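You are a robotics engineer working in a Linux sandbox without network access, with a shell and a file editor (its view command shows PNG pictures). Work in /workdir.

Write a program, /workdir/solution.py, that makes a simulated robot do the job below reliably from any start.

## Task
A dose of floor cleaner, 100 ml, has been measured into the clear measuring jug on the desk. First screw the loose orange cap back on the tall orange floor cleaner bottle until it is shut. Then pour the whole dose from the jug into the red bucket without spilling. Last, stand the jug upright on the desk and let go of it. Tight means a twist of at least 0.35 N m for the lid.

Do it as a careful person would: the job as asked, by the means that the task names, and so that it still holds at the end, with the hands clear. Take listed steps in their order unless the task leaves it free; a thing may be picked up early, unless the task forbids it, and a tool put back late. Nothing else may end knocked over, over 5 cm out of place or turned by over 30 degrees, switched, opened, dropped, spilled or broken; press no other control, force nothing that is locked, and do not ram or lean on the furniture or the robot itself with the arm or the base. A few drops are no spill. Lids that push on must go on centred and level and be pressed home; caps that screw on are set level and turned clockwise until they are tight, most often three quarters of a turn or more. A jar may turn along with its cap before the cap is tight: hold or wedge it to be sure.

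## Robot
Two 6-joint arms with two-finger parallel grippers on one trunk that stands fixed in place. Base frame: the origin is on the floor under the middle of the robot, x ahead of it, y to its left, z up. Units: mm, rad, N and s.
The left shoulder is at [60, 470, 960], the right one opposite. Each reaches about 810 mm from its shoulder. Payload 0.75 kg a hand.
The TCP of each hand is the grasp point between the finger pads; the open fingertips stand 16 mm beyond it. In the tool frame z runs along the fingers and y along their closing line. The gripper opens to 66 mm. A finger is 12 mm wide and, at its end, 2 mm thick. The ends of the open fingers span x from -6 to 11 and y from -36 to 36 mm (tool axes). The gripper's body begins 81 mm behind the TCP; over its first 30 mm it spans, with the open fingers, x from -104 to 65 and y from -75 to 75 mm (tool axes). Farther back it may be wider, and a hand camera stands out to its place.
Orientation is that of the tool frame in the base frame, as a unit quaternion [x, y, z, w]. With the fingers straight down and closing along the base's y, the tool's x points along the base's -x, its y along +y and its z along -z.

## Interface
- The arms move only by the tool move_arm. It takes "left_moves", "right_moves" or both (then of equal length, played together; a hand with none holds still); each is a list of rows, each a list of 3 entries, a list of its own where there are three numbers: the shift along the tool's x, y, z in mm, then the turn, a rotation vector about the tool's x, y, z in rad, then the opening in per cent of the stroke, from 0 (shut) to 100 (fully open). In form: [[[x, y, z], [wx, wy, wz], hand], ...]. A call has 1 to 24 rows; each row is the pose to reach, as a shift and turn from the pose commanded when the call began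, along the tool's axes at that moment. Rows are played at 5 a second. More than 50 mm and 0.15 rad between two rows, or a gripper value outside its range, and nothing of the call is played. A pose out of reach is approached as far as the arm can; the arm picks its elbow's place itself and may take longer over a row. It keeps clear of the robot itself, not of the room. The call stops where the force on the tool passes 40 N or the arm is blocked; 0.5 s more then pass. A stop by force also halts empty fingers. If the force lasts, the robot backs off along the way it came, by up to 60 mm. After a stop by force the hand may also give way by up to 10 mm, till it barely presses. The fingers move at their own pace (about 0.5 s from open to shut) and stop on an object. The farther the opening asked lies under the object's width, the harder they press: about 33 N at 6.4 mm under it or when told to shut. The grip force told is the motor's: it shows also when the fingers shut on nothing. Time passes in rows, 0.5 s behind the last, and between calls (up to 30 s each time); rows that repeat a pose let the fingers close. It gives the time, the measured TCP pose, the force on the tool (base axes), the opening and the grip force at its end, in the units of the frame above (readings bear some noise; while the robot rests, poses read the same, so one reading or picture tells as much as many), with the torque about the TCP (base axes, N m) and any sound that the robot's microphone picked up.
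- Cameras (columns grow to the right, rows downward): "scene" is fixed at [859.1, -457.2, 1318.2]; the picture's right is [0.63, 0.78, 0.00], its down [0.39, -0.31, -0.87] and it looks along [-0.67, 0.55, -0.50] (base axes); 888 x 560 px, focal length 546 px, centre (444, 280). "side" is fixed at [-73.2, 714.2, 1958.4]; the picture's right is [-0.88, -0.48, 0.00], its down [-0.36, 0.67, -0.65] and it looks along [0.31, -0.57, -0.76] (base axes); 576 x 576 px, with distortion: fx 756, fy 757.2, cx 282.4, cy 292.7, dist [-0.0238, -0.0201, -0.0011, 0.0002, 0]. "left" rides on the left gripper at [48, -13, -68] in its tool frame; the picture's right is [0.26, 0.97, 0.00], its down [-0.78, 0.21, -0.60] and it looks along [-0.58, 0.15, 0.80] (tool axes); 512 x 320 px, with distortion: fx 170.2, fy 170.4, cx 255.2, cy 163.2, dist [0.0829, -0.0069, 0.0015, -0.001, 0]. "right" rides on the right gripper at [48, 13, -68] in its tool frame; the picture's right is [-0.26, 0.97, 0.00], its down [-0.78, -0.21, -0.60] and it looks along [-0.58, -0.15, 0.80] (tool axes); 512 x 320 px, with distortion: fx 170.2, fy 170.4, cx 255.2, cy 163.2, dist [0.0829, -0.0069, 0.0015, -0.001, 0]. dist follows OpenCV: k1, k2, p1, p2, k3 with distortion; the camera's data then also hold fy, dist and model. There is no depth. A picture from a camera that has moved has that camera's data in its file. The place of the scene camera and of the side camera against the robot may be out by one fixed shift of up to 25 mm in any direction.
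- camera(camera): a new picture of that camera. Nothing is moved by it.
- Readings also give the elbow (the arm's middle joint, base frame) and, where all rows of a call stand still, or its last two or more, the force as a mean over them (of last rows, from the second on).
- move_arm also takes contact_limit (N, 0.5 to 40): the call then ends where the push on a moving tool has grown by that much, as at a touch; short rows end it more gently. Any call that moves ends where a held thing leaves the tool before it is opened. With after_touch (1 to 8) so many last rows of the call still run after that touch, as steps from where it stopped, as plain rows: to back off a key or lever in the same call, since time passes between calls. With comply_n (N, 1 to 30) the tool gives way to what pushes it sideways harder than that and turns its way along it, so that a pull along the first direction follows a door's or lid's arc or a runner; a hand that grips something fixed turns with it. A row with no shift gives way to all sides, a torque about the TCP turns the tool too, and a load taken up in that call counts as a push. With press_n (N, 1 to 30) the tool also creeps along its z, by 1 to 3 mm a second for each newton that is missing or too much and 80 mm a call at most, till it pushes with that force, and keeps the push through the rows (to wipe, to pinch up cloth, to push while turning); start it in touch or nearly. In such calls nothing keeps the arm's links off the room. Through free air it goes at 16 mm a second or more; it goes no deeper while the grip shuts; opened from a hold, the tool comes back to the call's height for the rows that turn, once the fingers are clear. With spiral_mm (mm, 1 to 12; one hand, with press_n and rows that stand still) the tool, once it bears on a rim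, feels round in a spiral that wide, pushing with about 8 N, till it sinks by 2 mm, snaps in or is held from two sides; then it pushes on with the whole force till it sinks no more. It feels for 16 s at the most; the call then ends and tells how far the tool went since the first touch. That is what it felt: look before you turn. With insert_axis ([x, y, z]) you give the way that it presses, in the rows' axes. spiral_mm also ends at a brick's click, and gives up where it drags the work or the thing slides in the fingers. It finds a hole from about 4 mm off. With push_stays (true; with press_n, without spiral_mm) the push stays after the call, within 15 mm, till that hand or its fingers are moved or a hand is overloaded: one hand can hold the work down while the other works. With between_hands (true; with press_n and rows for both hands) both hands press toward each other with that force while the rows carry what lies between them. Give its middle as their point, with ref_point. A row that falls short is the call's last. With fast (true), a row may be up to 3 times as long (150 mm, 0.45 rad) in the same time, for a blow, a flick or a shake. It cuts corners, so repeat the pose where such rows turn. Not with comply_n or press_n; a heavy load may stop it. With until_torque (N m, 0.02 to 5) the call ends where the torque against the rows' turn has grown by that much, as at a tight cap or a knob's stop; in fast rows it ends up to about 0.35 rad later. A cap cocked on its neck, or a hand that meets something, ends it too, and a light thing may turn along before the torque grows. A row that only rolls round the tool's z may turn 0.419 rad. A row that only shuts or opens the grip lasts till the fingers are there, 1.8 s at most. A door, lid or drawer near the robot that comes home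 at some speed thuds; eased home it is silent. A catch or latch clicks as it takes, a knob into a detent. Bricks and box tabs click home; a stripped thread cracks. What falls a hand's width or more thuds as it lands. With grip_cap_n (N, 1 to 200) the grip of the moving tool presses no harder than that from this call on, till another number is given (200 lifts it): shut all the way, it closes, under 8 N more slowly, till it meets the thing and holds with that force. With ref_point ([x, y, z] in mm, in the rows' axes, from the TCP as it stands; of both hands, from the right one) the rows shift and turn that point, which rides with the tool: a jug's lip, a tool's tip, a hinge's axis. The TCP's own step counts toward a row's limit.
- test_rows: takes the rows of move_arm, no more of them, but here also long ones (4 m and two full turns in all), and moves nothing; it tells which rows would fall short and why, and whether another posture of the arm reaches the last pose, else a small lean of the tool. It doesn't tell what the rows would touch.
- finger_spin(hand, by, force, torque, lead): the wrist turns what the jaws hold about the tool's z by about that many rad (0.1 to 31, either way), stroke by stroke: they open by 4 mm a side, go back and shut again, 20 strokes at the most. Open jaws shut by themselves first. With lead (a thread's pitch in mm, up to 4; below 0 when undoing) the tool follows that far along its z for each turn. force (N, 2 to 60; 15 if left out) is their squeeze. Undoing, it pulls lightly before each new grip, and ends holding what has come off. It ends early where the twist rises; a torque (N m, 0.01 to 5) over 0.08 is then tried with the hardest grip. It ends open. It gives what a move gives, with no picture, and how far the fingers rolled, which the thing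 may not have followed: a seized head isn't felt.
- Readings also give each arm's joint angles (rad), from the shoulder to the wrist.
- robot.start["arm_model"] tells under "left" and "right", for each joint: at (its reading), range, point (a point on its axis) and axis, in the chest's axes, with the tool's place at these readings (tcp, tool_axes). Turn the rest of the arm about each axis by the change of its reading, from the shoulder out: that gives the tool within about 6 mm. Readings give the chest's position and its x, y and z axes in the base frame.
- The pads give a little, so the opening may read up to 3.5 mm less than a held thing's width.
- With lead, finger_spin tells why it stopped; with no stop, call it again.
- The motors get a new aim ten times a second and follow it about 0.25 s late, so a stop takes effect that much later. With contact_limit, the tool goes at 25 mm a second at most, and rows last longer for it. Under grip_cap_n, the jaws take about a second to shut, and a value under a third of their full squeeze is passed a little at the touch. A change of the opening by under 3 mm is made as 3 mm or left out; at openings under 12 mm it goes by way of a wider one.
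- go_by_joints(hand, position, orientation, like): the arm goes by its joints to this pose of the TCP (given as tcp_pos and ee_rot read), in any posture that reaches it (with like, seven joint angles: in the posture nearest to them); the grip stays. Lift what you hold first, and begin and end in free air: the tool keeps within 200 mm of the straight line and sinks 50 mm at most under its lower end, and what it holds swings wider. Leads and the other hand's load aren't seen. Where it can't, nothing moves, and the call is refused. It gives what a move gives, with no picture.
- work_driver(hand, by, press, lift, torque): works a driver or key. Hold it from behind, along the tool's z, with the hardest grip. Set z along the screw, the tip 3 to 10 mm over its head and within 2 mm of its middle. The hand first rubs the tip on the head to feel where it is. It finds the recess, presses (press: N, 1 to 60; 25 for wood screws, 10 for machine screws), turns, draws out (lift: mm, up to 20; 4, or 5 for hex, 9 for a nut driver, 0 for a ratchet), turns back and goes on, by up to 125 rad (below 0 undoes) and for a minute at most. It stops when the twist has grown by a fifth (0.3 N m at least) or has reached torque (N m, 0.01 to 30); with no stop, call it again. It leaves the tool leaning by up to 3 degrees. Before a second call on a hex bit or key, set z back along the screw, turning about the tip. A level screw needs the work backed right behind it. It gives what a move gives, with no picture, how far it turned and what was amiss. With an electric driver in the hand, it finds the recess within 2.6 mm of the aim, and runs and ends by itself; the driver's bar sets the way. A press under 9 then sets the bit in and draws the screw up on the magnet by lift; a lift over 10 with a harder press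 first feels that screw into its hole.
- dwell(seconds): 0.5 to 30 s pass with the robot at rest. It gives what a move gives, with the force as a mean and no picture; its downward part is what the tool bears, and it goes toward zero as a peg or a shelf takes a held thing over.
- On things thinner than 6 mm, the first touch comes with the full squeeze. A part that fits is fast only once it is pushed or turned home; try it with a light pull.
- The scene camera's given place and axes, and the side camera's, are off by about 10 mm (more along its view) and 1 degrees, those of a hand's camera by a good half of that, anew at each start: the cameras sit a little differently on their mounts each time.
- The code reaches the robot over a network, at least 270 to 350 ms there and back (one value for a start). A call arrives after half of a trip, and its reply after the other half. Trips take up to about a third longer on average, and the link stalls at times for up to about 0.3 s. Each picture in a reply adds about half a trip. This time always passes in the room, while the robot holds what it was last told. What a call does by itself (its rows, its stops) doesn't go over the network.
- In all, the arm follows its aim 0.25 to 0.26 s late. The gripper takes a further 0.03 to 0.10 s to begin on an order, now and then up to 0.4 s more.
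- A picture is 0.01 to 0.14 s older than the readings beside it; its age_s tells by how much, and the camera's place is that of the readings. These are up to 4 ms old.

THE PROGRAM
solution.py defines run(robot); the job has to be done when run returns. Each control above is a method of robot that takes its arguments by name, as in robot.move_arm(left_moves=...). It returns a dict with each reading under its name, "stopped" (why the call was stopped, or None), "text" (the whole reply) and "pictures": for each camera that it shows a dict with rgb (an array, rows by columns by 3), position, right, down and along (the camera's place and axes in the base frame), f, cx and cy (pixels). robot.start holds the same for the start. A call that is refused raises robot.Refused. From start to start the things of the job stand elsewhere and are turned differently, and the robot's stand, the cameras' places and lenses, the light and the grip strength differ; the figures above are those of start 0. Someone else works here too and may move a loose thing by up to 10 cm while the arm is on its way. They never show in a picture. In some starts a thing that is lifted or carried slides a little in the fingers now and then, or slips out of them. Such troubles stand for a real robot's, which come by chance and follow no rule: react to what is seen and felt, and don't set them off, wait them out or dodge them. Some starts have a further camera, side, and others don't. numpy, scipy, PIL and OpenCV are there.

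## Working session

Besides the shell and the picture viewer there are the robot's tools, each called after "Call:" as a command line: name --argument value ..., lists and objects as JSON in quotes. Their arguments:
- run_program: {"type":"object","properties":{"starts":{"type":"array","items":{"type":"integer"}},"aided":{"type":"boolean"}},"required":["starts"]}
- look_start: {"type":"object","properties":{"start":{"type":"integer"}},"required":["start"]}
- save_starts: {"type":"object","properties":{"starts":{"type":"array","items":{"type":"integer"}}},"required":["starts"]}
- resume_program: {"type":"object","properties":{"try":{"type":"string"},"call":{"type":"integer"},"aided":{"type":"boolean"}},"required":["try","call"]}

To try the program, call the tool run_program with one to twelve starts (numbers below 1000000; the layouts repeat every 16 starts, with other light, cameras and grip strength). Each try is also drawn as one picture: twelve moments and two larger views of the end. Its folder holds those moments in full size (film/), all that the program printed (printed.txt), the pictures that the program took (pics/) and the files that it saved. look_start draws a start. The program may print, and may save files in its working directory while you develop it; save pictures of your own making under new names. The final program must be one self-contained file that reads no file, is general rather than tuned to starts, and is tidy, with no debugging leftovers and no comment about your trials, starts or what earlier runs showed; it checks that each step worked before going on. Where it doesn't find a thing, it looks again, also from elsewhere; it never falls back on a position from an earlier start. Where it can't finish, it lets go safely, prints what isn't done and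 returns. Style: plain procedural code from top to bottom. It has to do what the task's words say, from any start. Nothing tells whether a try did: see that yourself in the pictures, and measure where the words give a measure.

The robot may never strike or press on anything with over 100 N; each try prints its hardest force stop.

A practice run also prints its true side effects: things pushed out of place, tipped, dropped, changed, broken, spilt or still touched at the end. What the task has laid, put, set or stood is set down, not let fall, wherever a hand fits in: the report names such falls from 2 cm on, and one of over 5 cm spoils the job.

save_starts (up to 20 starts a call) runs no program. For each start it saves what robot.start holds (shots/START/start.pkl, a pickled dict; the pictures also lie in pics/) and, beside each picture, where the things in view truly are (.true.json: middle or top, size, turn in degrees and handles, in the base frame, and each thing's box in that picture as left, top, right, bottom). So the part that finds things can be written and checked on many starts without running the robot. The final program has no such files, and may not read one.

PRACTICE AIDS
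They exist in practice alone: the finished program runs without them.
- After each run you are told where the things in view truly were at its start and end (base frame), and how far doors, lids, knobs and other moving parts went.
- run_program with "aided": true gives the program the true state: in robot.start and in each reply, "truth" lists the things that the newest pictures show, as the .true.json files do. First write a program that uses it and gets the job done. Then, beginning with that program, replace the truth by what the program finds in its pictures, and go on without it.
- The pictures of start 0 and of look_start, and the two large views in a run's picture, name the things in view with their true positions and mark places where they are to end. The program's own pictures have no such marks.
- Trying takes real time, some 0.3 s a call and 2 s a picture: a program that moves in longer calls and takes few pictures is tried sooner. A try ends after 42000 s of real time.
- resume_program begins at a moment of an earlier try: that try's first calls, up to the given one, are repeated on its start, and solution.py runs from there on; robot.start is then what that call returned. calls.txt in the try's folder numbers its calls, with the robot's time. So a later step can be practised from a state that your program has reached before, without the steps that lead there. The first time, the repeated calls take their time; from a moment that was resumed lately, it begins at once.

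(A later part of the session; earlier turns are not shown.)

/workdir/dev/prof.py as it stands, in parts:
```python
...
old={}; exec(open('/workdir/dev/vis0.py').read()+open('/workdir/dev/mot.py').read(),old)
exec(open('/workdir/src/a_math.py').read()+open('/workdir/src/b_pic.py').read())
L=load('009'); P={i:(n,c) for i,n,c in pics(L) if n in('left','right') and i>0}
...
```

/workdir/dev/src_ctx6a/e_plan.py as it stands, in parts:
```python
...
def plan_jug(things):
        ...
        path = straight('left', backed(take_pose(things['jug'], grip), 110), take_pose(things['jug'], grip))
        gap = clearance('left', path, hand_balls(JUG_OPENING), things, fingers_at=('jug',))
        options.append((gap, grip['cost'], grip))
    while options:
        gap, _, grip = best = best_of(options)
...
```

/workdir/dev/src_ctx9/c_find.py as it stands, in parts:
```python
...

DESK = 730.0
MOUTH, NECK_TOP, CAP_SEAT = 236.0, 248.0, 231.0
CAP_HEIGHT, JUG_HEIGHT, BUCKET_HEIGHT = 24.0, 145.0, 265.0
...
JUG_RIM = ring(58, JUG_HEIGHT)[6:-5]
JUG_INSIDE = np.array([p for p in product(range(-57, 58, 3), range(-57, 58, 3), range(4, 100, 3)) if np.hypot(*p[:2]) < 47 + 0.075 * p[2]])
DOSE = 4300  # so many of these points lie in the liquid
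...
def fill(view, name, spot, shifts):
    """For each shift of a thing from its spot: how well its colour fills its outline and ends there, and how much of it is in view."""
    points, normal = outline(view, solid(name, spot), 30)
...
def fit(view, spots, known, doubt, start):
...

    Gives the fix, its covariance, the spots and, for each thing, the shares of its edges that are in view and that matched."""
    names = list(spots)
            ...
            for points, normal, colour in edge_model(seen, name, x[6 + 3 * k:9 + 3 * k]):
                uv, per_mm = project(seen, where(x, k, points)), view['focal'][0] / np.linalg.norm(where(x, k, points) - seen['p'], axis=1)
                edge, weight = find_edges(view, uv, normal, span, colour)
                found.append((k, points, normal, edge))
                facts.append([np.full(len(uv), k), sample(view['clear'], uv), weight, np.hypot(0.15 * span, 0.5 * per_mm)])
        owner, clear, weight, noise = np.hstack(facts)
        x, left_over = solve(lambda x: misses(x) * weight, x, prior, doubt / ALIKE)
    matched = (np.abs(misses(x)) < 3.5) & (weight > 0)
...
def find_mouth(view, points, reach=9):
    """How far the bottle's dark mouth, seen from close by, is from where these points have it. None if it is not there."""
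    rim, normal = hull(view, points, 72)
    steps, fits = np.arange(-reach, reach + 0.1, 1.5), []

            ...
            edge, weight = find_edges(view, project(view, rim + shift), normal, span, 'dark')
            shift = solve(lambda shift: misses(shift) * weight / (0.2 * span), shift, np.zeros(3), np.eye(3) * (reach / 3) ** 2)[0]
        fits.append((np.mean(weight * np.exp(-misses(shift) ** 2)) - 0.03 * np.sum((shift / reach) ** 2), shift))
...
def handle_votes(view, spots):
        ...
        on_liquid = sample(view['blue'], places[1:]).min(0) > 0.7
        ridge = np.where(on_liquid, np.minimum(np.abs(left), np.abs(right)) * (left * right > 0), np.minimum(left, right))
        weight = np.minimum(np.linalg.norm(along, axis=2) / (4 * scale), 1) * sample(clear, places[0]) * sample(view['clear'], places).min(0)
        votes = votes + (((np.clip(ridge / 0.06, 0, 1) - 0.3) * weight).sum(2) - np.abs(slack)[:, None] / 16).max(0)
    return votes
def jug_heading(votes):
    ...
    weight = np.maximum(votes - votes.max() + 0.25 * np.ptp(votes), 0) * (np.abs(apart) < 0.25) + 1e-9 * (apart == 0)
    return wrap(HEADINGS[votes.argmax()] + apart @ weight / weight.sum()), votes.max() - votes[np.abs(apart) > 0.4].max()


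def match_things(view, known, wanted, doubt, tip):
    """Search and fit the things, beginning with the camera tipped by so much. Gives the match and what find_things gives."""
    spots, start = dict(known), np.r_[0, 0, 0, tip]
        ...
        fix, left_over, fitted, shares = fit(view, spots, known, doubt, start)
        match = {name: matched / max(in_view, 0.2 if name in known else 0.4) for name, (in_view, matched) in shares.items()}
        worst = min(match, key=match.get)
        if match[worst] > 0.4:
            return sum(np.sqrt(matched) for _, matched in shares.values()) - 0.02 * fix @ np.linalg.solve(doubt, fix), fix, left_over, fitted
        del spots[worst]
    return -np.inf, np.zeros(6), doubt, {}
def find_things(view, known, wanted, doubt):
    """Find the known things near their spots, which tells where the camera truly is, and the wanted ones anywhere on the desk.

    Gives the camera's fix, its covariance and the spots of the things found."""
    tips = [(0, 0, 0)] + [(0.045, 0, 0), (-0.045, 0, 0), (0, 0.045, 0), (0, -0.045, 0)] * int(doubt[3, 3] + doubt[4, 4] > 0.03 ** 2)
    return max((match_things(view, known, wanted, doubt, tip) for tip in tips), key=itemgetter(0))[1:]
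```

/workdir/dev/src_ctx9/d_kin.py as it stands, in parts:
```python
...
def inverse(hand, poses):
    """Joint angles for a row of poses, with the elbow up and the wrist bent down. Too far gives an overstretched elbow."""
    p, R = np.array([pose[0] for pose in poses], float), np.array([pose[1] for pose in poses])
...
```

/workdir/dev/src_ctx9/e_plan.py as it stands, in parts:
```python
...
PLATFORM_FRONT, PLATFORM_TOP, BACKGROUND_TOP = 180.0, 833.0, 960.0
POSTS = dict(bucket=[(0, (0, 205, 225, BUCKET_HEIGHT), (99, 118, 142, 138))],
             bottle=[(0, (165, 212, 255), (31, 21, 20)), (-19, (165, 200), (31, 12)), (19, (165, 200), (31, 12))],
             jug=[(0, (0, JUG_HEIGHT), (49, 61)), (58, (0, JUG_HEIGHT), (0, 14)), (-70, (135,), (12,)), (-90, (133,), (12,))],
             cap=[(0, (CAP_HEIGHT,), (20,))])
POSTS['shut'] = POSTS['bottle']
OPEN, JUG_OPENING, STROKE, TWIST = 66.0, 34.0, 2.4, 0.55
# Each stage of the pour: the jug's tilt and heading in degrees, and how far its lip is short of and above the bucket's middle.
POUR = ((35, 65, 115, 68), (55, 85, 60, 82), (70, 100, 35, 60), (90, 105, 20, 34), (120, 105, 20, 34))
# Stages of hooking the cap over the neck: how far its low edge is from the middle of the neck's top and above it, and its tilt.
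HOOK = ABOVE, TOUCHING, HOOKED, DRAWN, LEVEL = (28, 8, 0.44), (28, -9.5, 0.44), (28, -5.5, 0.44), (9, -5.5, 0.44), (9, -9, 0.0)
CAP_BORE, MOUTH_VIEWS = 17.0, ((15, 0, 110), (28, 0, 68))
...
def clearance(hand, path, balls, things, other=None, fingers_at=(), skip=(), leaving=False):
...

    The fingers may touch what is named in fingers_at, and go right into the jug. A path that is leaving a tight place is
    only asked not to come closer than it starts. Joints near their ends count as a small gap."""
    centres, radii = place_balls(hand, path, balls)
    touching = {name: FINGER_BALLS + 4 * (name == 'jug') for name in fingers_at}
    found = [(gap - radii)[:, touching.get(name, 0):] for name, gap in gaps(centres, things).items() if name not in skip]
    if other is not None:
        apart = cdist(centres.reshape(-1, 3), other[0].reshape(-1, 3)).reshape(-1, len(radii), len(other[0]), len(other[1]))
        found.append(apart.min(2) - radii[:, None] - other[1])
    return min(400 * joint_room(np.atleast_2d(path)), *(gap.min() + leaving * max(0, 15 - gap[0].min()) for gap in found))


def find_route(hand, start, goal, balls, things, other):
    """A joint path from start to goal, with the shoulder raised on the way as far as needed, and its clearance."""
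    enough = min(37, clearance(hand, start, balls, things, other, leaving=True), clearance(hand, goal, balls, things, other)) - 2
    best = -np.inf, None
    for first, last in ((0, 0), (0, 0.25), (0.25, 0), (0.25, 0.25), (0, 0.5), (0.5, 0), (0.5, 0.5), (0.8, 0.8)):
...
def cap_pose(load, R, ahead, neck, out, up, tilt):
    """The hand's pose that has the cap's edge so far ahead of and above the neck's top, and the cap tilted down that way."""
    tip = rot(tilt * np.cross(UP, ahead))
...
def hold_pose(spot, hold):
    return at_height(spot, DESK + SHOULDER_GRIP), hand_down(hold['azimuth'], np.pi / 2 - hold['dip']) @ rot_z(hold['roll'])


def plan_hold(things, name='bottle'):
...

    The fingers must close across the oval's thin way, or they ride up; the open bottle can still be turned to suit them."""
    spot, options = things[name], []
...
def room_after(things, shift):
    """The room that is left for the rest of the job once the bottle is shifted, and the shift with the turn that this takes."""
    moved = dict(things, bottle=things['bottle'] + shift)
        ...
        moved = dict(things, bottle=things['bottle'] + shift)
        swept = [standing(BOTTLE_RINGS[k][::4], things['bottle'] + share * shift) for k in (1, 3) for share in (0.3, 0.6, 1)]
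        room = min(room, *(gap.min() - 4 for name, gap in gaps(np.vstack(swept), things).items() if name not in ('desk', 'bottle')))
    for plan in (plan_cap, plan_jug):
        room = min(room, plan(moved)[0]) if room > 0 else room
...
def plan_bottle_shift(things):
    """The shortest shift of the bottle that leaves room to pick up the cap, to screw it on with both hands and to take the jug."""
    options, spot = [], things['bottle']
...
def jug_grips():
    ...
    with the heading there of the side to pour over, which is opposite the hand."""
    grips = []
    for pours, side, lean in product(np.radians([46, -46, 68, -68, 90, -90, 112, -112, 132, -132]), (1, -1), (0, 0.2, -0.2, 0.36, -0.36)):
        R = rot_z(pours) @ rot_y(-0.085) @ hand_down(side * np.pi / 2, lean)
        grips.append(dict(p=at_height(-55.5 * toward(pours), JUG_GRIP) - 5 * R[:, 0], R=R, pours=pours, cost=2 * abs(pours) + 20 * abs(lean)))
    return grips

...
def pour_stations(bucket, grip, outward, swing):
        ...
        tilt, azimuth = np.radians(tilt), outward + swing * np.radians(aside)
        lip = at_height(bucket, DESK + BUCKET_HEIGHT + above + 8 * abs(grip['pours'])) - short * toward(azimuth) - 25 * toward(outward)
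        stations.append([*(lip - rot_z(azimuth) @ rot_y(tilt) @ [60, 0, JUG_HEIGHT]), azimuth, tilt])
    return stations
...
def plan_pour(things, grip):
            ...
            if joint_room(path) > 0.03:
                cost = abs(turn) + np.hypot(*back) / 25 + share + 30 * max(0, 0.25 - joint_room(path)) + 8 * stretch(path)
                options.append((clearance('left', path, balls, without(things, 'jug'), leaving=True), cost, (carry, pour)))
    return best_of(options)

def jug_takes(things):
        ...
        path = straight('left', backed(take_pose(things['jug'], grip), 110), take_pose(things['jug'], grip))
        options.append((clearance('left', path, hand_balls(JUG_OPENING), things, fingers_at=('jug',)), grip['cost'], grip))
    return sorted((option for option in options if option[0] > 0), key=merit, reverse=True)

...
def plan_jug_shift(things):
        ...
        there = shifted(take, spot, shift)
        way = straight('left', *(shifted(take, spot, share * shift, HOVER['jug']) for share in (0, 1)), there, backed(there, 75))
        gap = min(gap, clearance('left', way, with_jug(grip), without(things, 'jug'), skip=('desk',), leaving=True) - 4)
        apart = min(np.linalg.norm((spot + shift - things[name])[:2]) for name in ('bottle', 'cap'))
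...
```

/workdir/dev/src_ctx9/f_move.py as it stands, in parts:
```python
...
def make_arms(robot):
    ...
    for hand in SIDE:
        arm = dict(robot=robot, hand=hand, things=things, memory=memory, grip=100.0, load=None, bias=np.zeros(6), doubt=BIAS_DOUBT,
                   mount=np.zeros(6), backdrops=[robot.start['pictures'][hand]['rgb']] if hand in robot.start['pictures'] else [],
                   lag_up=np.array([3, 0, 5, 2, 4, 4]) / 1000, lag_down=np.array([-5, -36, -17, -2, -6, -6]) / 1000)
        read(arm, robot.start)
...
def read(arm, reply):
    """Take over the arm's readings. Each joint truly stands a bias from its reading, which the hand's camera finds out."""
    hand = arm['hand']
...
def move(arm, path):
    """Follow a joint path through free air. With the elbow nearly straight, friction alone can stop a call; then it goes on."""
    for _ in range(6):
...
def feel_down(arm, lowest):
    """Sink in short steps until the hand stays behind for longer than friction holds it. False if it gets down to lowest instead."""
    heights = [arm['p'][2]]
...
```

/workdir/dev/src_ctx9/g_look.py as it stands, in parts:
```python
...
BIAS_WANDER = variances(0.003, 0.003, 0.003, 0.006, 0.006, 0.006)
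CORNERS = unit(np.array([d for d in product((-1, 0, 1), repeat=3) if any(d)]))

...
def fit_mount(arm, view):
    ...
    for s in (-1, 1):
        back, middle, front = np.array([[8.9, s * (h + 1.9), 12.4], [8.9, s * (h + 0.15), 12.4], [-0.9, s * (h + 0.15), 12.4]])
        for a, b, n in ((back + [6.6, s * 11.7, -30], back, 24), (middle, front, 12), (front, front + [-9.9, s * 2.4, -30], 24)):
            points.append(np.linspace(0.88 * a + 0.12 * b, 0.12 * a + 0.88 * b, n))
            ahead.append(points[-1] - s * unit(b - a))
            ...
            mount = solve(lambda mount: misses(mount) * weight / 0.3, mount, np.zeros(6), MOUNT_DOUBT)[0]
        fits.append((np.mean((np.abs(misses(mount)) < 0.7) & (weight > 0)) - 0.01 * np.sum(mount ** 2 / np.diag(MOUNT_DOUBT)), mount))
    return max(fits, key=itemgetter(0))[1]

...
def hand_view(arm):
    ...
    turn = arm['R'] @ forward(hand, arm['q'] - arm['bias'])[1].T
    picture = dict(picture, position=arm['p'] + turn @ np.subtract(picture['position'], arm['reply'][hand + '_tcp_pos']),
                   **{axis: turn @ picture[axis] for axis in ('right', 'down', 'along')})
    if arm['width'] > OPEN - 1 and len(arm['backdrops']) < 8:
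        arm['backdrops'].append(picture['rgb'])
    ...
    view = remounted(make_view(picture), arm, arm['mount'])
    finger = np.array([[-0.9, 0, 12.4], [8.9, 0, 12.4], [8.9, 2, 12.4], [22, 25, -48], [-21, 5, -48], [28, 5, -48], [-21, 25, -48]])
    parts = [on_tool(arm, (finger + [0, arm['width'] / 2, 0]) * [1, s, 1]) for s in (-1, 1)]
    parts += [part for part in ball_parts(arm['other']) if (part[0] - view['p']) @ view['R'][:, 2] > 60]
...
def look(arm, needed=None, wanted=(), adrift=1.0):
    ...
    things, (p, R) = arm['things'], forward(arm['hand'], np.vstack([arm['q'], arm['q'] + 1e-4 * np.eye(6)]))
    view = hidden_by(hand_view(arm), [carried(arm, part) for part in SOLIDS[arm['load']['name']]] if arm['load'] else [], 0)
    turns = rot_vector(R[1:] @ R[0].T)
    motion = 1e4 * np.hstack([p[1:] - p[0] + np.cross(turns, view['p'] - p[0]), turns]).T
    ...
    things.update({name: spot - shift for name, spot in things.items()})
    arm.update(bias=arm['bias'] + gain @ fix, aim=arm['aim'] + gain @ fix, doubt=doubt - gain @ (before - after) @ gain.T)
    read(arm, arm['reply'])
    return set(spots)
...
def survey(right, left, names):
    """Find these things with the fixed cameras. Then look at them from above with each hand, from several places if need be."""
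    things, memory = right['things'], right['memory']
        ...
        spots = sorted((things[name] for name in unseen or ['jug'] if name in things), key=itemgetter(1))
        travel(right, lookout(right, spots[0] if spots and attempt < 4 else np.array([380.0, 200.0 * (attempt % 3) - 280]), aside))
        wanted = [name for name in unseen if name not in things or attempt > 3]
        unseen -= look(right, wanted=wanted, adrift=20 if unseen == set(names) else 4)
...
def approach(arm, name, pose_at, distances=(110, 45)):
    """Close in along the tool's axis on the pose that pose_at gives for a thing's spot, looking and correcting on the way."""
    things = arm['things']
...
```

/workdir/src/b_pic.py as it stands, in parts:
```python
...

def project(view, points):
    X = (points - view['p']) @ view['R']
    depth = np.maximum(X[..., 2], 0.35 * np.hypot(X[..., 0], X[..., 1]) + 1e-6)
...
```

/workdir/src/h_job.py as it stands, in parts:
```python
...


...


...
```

```bash
cd /workdir && cp -r src dev/src_039 && python3 - <<'E'
exec(open('dev/sub.py').read())
sub('src/c_find.py',
"JUG_INSIDE = np.array([p for p in product(range(-57, 58, 3), range(-57, 58, 3), range(4, 100, 3)) if np.hypot(*p[:2]) < 47 + 0.075 * p[2]])",
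"JUG_INSIDE = np.array([[x, y, z] for x, y, z in product(range(-57, 58, 3), range(-57, 58, 3), range(4, 100, 3))\n                       if np.hypot(x, y) < 47 + 0.075 * z])",
'"""For each shift of a thing from its spot: how well its colour fills its outline and ends there, and how much of it is in view."""',
'"""For each shift of a thing from its spot: how well its colour fills just its outline, and how much is in view."""',
"Gives the fix, its covariance, the spots and, for each thing, the shares of its edges that are in view and that matched.",
"Gives the fix, its covariance, the spots and, for each thing, the shares of its edges in view and matched.",
"""                uv, per_mm = project(seen, where(x, k, points)), view['focal'][0] / np.linalg.norm(where(x, k, points) - seen['p'], axis=1)
""","""                uv = project(seen, where(x, k, points))
                per_mm = view['focal'][0] / np.linalg.norm(where(x, k, points) - seen['p'], axis=1)
""",
"""                facts.append([np.full(len(uv), k), sample(view['clear'], uv), weight, np.hypot(0.15 * span, 0.5 * per_mm)])
""","""                facts.append([np.full(len(uv), k), sample(view['clear'], uv), weight,
                              np.hypot(0.15 * span, 0.5 * per_mm)])
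""",
"How far the bottle's dark mouth, seen from close by, is from where these points have it. None if it is not there.",
"How far the bottle's dark mouth, seen from close by, is from these points. None if it is not there.",
"    steps, fits = np.arange(-reach, reach + 0.1, 1.5), []","    steps, doubt, fits = np.arange(-reach, reach + 0.1, 1.5), np.eye(3) * (reach / 3) ** 2, []",
"shift, np.zeros(3), np.eye(3) * (reach / 3) ** 2)[0]","shift, np.zeros(3), doubt)[0]",
"""        ridge = np.where(on_liquid, np.minimum(np.abs(left), np.abs(right)) * (left * right > 0), np.minimum(left, right))
        weight = np.minimum(np.linalg.norm(along, axis=2) / (4 * scale), 1) * sample(clear, places[0]) * sample(view['clear'], places).min(0)
""","""        either_way = np.minimum(np.abs(left), np.abs(right)) * (left * right > 0)
        ridge = np.where(on_liquid, either_way, np.minimum(left, right))
        in_view = sample(clear, places[0]) * sample(view['clear'], places).min(0)
        weight = np.minimum(np.linalg.norm(along, axis=2) / (4 * scale), 1) * in_view
""",
"""    return wrap(HEADINGS[votes.argmax()] + apart @ weight / weight.sum()), votes.max() - votes[np.abs(apart) > 0.4].max()
""","""    lead = votes.max() - votes[np.abs(apart) > 0.4].max()
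    return wrap(HEADINGS[votes.argmax()] + apart @ weight / weight.sum()), lead
""",
"Search and fit the things, beginning with the camera tipped by so much. Gives the match and what find_things gives.",
"Search and fit the things, with the camera at first tipped by so much. Gives a score and the fit.",
"""        match = {name: matched / max(in_view, 0.2 if name in known else 0.4) for name, (in_view, matched) in shares.items()}
""","""        match = {name: matched / max(in_view, 0.2 if name in known else 0.4)
                 for name, (in_view, matched) in shares.items()}
""",
"""            return sum(np.sqrt(matched) for _, matched in shares.values()) - 0.02 * fix @ np.linalg.solve(doubt, fix), fix, left_over, fitted
""","""            score = sum(np.sqrt(matched) for _, matched in shares.values()) - 0.02 * fix @ np.linalg.solve(doubt, fix)
            return score, fix, left_over, fitted
""",
"Find the known things near their spots, which tells where the camera truly is, and the wanted ones anywhere on the desk.",
"Find the known things near their spots, which tells where the camera truly is, and the wanted ones anywhere.",
"""    tips = [(0, 0, 0)] + [(0.045, 0, 0), (-0.045, 0, 0), (0, 0.045, 0), (0, -0.045, 0)] * int(doubt[3, 3] + doubt[4, 4] > 0.03 ** 2)
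""","""    tips = [(0, 0, 0)]
    if doubt[3, 3] + doubt[4, 4] > 0.03 ** 2:
        tips += [(0.045, 0, 0), (-0.045, 0, 0), (0, 0.045, 0), (0, -0.045, 0)]
""",
"DESK = 730.0\n","# Models of the things, with heights from the desk's top.\nDESK = 730.0\n")
sub('src/b_pic.py',"def project(view, points):\n",'def project(view, points):\n    """Where these points lie in the picture."""\n')
sub('src/d_kin.py',"Joint angles for a row of poses, with the elbow up and the wrist bent down. Too far gives an overstretched elbow.",
"Joint angles for a row of poses, with the elbow up and the wrist bent down. Too far overstretches the elbow.")
sub('src/e_plan.py',
"POSTS = dict(bucket","# For keeping clear, each thing is a few round posts: the offset along its heading, and heights with their radii.\nPOSTS = dict(bucket",
"(0, 14)), (-70, (135,), (12,)), (-90, (133,), (12,))],","(0, 14)),\n                  (-70, (135,), (12,)), (-90, (133,), (12,))],",
"# Each stage of the pour: the jug's tilt and heading in degrees, and how far its lip is short of and above the bucket's middle.",
"# Stages of the pour: the jug's tilt and heading in degrees, and how far its lip is short of and above the bucket.",
"# Stages of hooking the cap over the neck: how far its low edge is from the middle of the neck's top and above it, and its tilt.",
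"# Stages of hooking the cap over the neck: how far its low edge is beside and above the neck's top, and its tilt.",
"HOOK = ABOVE, TOUCHING, HOOKED, DRAWN, LEVEL = (28, 8, 0.44), (28, -9.5, 0.44), (28, -5.5, 0.44), (9, -5.5, 0.44), (9, -9, 0.0)",
"HOOK = (28, 8, 0.44), (28, -9.5, 0.44), (28, -5.5, 0.44), (9, -5.5, 0.44), (9, -9, 0.0)\nABOVE, TOUCHING, HOOKED, DRAWN, LEVEL = HOOK",
"""    The fingers may touch what is named in fingers_at, and go right into the jug. A path that is leaving a tight place is
    only asked""","""    The fingers may touch what is named in fingers_at, and go right into the jug. A path that is leaving a tight place
    is only asked""",
"""    found = [(gap - radii)[:, touching.get(name, 0):] for name, gap in gaps(centres, things).items() if name not in skip]
""","""    found = [(gap - radii)[:, touching.get(name, 0):]
             for name, gap in gaps(centres, things).items() if name not in skip]
""",
"""        apart = cdist(centres.reshape(-1, 3), other[0].reshape(-1, 3)).reshape(-1, len(radii), len(other[0]), len(other[1]))
        found.append(apart.min(2) - radii[:, None] - other[1])
    return min(400 * joint_room(np.atleast_2d(path)), *(gap.min() + leaving * max(0, 15 - gap[0].min()) for gap in found))
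""","""        apart = cdist(centres.reshape(-1, 3), other[0].reshape(-1, 3)).reshape(-1, len(radii), *other[0].shape[:2])
        found.append(apart.min(2) - radii[:, None] - other[1])
    least = min(gap.min() + leaving * max(0, 15 - gap[0].min()) for gap in found)
    return min(400 * joint_room(np.atleast_2d(path)), least)
""",
"""    enough = min(37, clearance(hand, start, balls, things, other, leaving=True), clearance(hand, goal, balls, things, other)) - 2
""","""    enough = min(clearance(hand, start, balls, things, other, leaving=True),
                 clearance(hand, goal, balls, things, other), 37) - 2
""",
"The hand's pose that has the cap's edge so far ahead of and above the neck's top, and the cap tilted down that way.",
"The hand's pose with the cap's edge so far ahead of and above the neck's top, and tilted down that way.",
"""    return at_height(spot, DESK + SHOULDER_GRIP), hand_down(hold['azimuth'], np.pi / 2 - hold['dip']) @ rot_z(hold['roll'])
""","""    R = hand_down(hold['azimuth'], np.pi / 2 - hold['dip']) @ rot_z(hold['roll'])
    return at_height(spot, DESK + SHOULDER_GRIP), R
""",
"The fingers must close across the oval's thin way, or they ride up; the open bottle can still be turned to suit them.",
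"The fingers must close across the oval's thin way, or they ride up; the open bottle can be turned to suit them.",
"The room that is left for the rest of the job once the bottle is shifted, and the shift with the turn that this takes.",
"The room for the rest of the job once the bottle is shifted, and the shift with the turn that this takes.",
"""        swept = [standing(BOTTLE_RINGS[k][::4], things['bottle'] + share * shift) for k in (1, 3) for share in (0.3, 0.6, 1)]
        room = min(room, *(gap.min() - 4 for name, gap in gaps(np.vstack(swept), things).items() if name not in ('desk', 'bottle')))
""","""        swept = np.vstack([standing(BOTTLE_RINGS[k][::4], things['bottle'] + share * shift)
                           for k in (1, 3) for share in (0.3, 0.6, 1)])
        room = min(room, *(gap.min() - 4 for name, gap in gaps(swept, things).items() if name not in ('desk', 'bottle')))
""".replace("room = min(room, *(gap.min() - 4 for name, gap in gaps(swept, things).items() if name not in ('desk', 'bottle')))","around = without(without(gaps(swept, things), 'desk'), 'bottle')\n        room = min(room, *(gap.min() - 4 for gap in around.values()))"),
"The shortest shift of the bottle that leaves room to pick up the cap, to screw it on with both hands and to take the jug.",
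"The shortest shift of the bottle that leaves room to pick up the cap, to screw it on and to take the jug.",
"""    grips = []
    for pours, side, lean in product(np.radians([46, -46, 68, -68, 90, -90, 112, -112, 132, -132]), (1, -1), (0, 0.2, -0.2, 0.36, -0.36)):
""","""    grips, headings = [], np.radians([46, -46, 68, -68, 90, -90, 112, -112, 132, -132])
    for pours, side, lean in product(headings, (1, -1), (0, 0.2, -0.2, 0.36, -0.36)):
""",
"""        grips.append(dict(p=at_height(-55.5 * toward(pours), JUG_GRIP) - 5 * R[:, 0], R=R, pours=pours, cost=2 * abs(pours) + 20 * abs(lean)))
""","""        p = at_height(-55.5 * toward(pours), JUG_GRIP) - 5 * R[:, 0]
        grips.append(dict(p=p, R=R, pours=pours, cost=2 * abs(pours) + 20 * abs(lean)))
""",
"""        lip = at_height(bucket, DESK + BUCKET_HEIGHT + above + 8 * abs(grip['pours'])) - short * toward(azimuth) - 25 * toward(outward)
""","""        height = DESK + BUCKET_HEIGHT + above + 8 * abs(grip['pours'])
        lip = at_height(bucket, height) - short * toward(azimuth) - 25 * toward(outward)
""",
"""                cost = abs(turn) + np.hypot(*back) / 25 + share + 30 * max(0, 0.25 - joint_room(path)) + 8 * stretch(path)
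                options.append((clearance('left', path, balls, without(things, 'jug'), leaving=True), cost, (carry, pour)))
""","""                gap = clearance('left', path, balls, without(things, 'jug'), leaving=True)
                strain = 30 * max(0, 0.25 - joint_room(path)) + 8 * stretch(path)
                options.append((gap, abs(turn) + np.hypot(*back) / 25 + share + strain, (carry, pour)))
""",
"""        options.append((clearance('left', path, hand_balls(JUG_OPENING), things, fingers_at=('jug',)), grip['cost'], grip))
""","""        gap = clearance('left', path, hand_balls(JUG_OPENING), things, fingers_at=('jug',))
        options.append((gap, grip['cost'], grip))
""",
"""        way = straight('left', *(shifted(take, spot, share * shift, HOVER['jug']) for share in (0, 1)), there, backed(there, 75))
""","""        hover = [shifted(take, spot, share * shift, HOVER['jug']) for share in (0, 1)]
        way = straight('left', *hover, there, backed(there, 75))
""")
sub('src/f_move.py',
"""        arm = dict(robot=robot, hand=hand, things=things, memory=memory, grip=100.0, load=None, bias=np.zeros(6), doubt=BIAS_DOUBT,
                   mount=np.zeros(6), backdrops=[robot.start['pictures'][hand]['rgb']] if hand in robot.start['pictures'] else [],
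""","""        backdrops = [picture['rgb'] for camera, picture in robot.start['pictures'].items() if camera == hand]
        arm = dict(robot=robot, hand=hand, things=things, memory=memory, grip=100.0, load=None,
                   bias=np.zeros(6), doubt=BIAS_DOUBT, mount=np.zeros(6), backdrops=backdrops,
""",
"Take over the arm's readings. Each joint truly stands a bias from its reading, which the hand's camera finds out.",
"Take over the arm's readings. Each joint truly stands a bias from its reading, which the camera finds out.",
"Follow a joint path through free air. With the elbow nearly straight, friction alone can stop a call; then it goes on.",
"Follow a joint path through free air. It goes on after a stop that a nearly straight elbow's friction explains.",
"Sink in short steps until the hand stays behind for longer than friction holds it. False if it gets down to lowest instead.",
"Sink in short steps until the hand stays behind for longer than friction holds it. False if it gets to lowest.",
"            return True\n    return False\n","            return True\n    return False\n\n\n")
sub('src/g_look.py',
"""        back, middle, front = np.array([[8.9, s * (h + 1.9), 12.4], [8.9, s * (h + 0.15), 12.4], [-0.9, s * (h + 0.15), 12.4]])
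        for a, b, n in ((back + [6.6, s * 11.7, -30], back, 24), (middle, front, 12), (front, front + [-9.9, s * 2.4, -30], 24)):
""","""        back, middle, front = np.array([[x, s * (h + y), 12.4] for x, y in ((8.9, 1.9), (8.9, 0.15), (-0.9, 0.15))])
        for a, b, n in ((back + [6.6, s * 11.7, -30], back, 24), (middle, front, 12),
                        (front, front + [-9.9, s * 2.4, -30], 24)):
""",
"""        fits.append((np.mean((np.abs(misses(mount)) < 0.7) & (weight > 0)) - 0.01 * np.sum(mount ** 2 / np.diag(MOUNT_DOUBT)), mount))
""","""        matched = np.mean((np.abs(misses(mount)) < 0.7) & (weight > 0))
        fits.append((matched - 0.01 * np.sum(mount ** 2 / np.diag(MOUNT_DOUBT)), mount))
""",
"""    picture = dict(picture, position=arm['p'] + turn @ np.subtract(picture['position'], arm['reply'][hand + '_tcp_pos']),
                   **{axis: turn @ picture[axis] for axis in ('right', 'down', 'along')})
""","""    position = arm['p'] + turn @ np.subtract(picture['position'], arm['reply'][hand + '_tcp_pos'])
    picture = dict(picture, position=position, **{axis: turn @ picture[axis] for axis in ('right', 'down', 'along')})
""",
"""    finger = np.array([[-0.9, 0, 12.4], [8.9, 0, 12.4], [8.9, 2, 12.4], [22, 25, -48], [-21, 5, -48], [28, 5, -48], [-21, 25, -48]])
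    parts = [on_tool(arm, (finger +""","""    parts = [on_tool(arm, (FINGER +""",
"CORNERS = unit","FINGER = np.array([[-0.9, 0, 12.4], [8.9, 0, 12.4], [8.9, 2, 12.4],\n                   [22, 25, -48], [-21, 5, -48], [28, 5, -48], [-21, 25, -48]])\nCORNERS = unit",
"""    view = hidden_by(hand_view(arm), [carried(arm, part) for part in SOLIDS[arm['load']['name']]] if arm['load'] else [], 0)
""","""    held = SOLIDS[arm['load']['name']] if arm['load'] else []
    view = hidden_by(hand_view(arm), [carried(arm, part) for part in held], 0)
""",
"""    arm.update(bias=arm['bias'] + gain @ fix, aim=arm['aim'] + gain @ fix, doubt=doubt - gain @ (before - after) @ gain.T)
""","""    arm['bias'], arm['aim'] = arm['bias'] + gain @ fix, arm['aim'] + gain @ fix
    arm['doubt'] = doubt - gain @ (before - after) @ gain.T
""",
"Find these things with the fixed cameras. Then look at them from above with each hand, from several places if need be.",
"Find these things with the fixed cameras, then from above with the right hand's, from several places.",
"""        travel(right, lookout(right, spots[0] if spots and attempt < 4 else np.array([380.0, 200.0 * (attempt % 3) - 280]), aside))
""","""        target = spots[0] if spots and attempt < 4 else np.array([380.0, 200.0 * (attempt % 3) - 280])
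        travel(right, lookout(right, target, aside))
""",
"Close in along the tool's axis on the pose that pose_at gives for a thing's spot, looking and correcting on the way.",
"Close in along the tool's axis on the pose that pose_at gives for a thing's spot, looking on the way.")
sub('src/h_job.py',
"""    way = [q for q in load['trail'][::-1] if np.linalg.norm(forward(arm['hand'], q)[0] - load['home'][0]) > HOVER[load['name']]]
""","""    way = [q for q in load['trail'][::-1]
           if np.linalg.norm(forward(arm['hand'], q)[0] - load['home'][0]) > HOVER[load['name']]]
""",
"Take the cap, turn it clockwise, let go and turn the hand back. Gives how far it went and whether the twist stopped it.",
"Take the cap, turn it clockwise, let go and turn back. Gives how far it went and whether the twist stopped it.",
"""    before, rows = right['q'][5], [[[0, 0, 0.45 * roll], [0, 0, roll], 0] for roll in np.linspace(0, turn, 25)[1:].tolist()]
""","""    before = right['q'][5]
    rows = [[[0, 0, 0.45 * roll], [0, 0, roll], 0] for roll in np.linspace(0, turn, 25)[1:].tolist()]
""",
"Look at the jug in the hand. Gives how low the dose lies, which tells of a slide, and how blue the jug's floor is.",
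"Look at the jug in the hand. Gives how low the dose lies, which tells of a slide, and how blue its floor is.",
"Put back what the hand holds, or just open it, and park the arm. What cannot be brought back is set down where it is.",
"Put back what the hand holds, or just open it, and park the arm. What can't go back is set down where it is.",
"def put_cap_on(right, left):\n",'def put_cap_on(right, left):\n    """Pick up the cap and leave it sitting level over the bottle\'s neck."""\n',
"def pour_dose(right, left):\n",'def pour_dose(right, left):\n    """Empty the jug into the bucket and bring it back over its place on the desk."""\n',
"def run(robot):\n",'def run(robot):\n    """Do the steps in their order. After any trouble the hands are cleared and the step begins anew with a look."""\n',
"""    feel_down(arm, p[2] - 12)
    let_go(arm, load['opening'])
""","""    if not feel_down(arm, p[2] - 12):
        raise Failed(f"the {load['name']} does not meet the desk")
    let_go(arm, load['opening'])
""")
E
dev/build.sh; awk 'length>120 {print NR": "$0}' solution.py; grep -n -B3 '^# ------' solution.py | grep -v '^--' | awk -F'[-:]' '{print}' | cut -c1-70 | head -50; cat dev/trace.py
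```

```text
947:     """Follow a joint path through free air. It goes on after a stop that a nearly straight elbow's friction explains."""
18-    """A step went wrong in a way that it cannot put right by itsel
19-
20-
21:# ---------------------------------------------------------------- 
81-    return np.diag(np.square(sigmas))
82-
83-
84:# ---------------------------------------------------------------- 
177-    return edge, np.clip((top - 6) / 20, 0, 1) * (k > 0) * (k < le
178-
179-
180:# ----------------------------------------------------------------
408-    return max((match_things(view, known, wanted, doubt, tip) for 
409-
410-
411:# ----------------------------------------------------------------
515-    raise Failed('a pose is out of reach')
516-
517-
518:# ----------------------------------------------------------------
830-    return best_of([])
831-
832-
833:# ----------------------------------------------------------------
992-    return False
993-
994-
995:# ----------------------------------------------------------------
1180-    glide(arm, pose_at(things[name]), step=4)
1181-
1182-
1183:# ---------------------------------------------------------------
1254-    return grip
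1255-
1256-
1257:# ---------------------------------------------------------------
1416-    go_clear(left)
1417-
1418-
1419:# ---------------------------------------------------------------
1462-    park(left)
1463-
1464-
1465:# ---------------------------------------------------------------
# usage: trace.py RUN 'python code' : replays a run through its own code (NEW=1: current src) after exec-ing the hook code
exec(open('/workdir/dev/env.py').read())
RUN=sys.argv[1].rstrip('/')
if not os.environ.get('NEW'): exec(open(RUN+'/solution.py').read().split('import pickle\n')[0])
RB=Replayer(RUN)
def T():
    for n,kw,o in RB.L[RB.n::-1]:
        if n!='refused' and o.get('truth'): 
            t=spots_of(o['truth']); t['shut']=t.get('bottle'); return t
def looks(a=0,b=1e9,show=False):
    global look,find_things
    _l,_f=look,find_things
    def find_things(view,known,wanted,doubt):
        r=_f(view,known,wanted,doubt); LAST[:]=[view,known,r]; return r
    def look(arm,needed=None,wanted=(),adrift=1.0):
        try: return _l(arm,needed,wanted,adrift)
        finally:
            view,known,(f,_,s)=LAST; t=T()
            if a<=RB.n<=b:
                print(RB.n,arm['hand'][0],needed or '','fix',f[:3].round().astype(int),(f[3:]*1e3).round().astype(int),'b',(arm['bias']*1e3).round().astype(int),' '.join(n[:3]+(str((arm['things'][n]-t[n])[:2].round().astype(int)) if t.get(n) is not None else '')+('%.2f'%wrap(arm['things'][n][2]-t[n][2]) if n=='jug' and n in t else '') for n in s))
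                im=overlay(view,f,s); w=placed(view,f)
                for n in known:
                    if n not in s: draw(im,project(w,outline(w,solid(n,known[n]),30)[0]),1,(255,0,255),dots=True)
                cv2.putText(im,str(RB.n),(4,310),0,.7,(255,255,0),2); IMS.append(im)
            if RB.n>=b: raise StopIteration('past')
LAST=[]; IMS=[]
exec(sys.argv[2])
import io,contextlib
try: run(RB)
except (StopIteration,RuntimeError) as e: print('end:',e)
if IMS: sheet(IMS[-12:],3)
```

```bash
cd /workdir && python3 - <<'E'
exec(open('dev/sub.py').read())
sub('src/f_move.py',"It goes on after a stop that a nearly straight elbow's friction explains.","It goes on after a stop that a stretched elbow's friction explains.")
E
cat > dev/same.py <<'E'
_ga=Replayer.__getattr__; WORST=[0]
def flat(x):
    return [v for y in x for v in flat(y)] if isinstance(x,(list,tuple)) else [x]
def ga(s,name):
    f=_ga(s,name)
    def call(**kw):
        o=f(**kw); old=s.L[s.n][1]; assert set(old)==set(kw),(s.n,set(old),set(kw))
        for k in kw:
            if not isinstance(kw[k],str):
                a,b=flat(kw[k]),flat(old[k]); assert len(a)==len(b),(s.n,len(a),len(b)); WORST[0]=max(WORST[0],np.abs(np.subtract(a,b)).max())
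        return o
    return call
Replayer.__getattr__=ga
import atexit; atexit.register(lambda: print(RUN,RB.n,len(RB.L)-1,'worst',WORST))
E
for r in 102 106; do NEW=1 python3 dev/trace.py runs/039_start$r "exec(open('dev/same.py').read())" 2>&1 | tail -3 & done; wait
cat >> dev/wrap.py <<'E'
_stand = stand_jug
def stand_jug(right, left):
    if left['load']: set_down(left); hand_view(left)
    _stand(right, left)
    for c in ('scene', 'side'):
        if c in left['robot'].start['pictures']: left['robot'].camera(camera=c)
E
dev/build.sh dev/log.py dev/wrap.py
```

```text
Trouble in putting the cap on: the bottle slipped out of the fingers.
The cap is tight, the dose is in the bucket and the jug stands on the desk.
runs/039_start106 289 289 worst [0]
The cap is tight, the dose is in the bucket and the jug stands on the desk.
runs/039_start102 325 325 worst [0]
```

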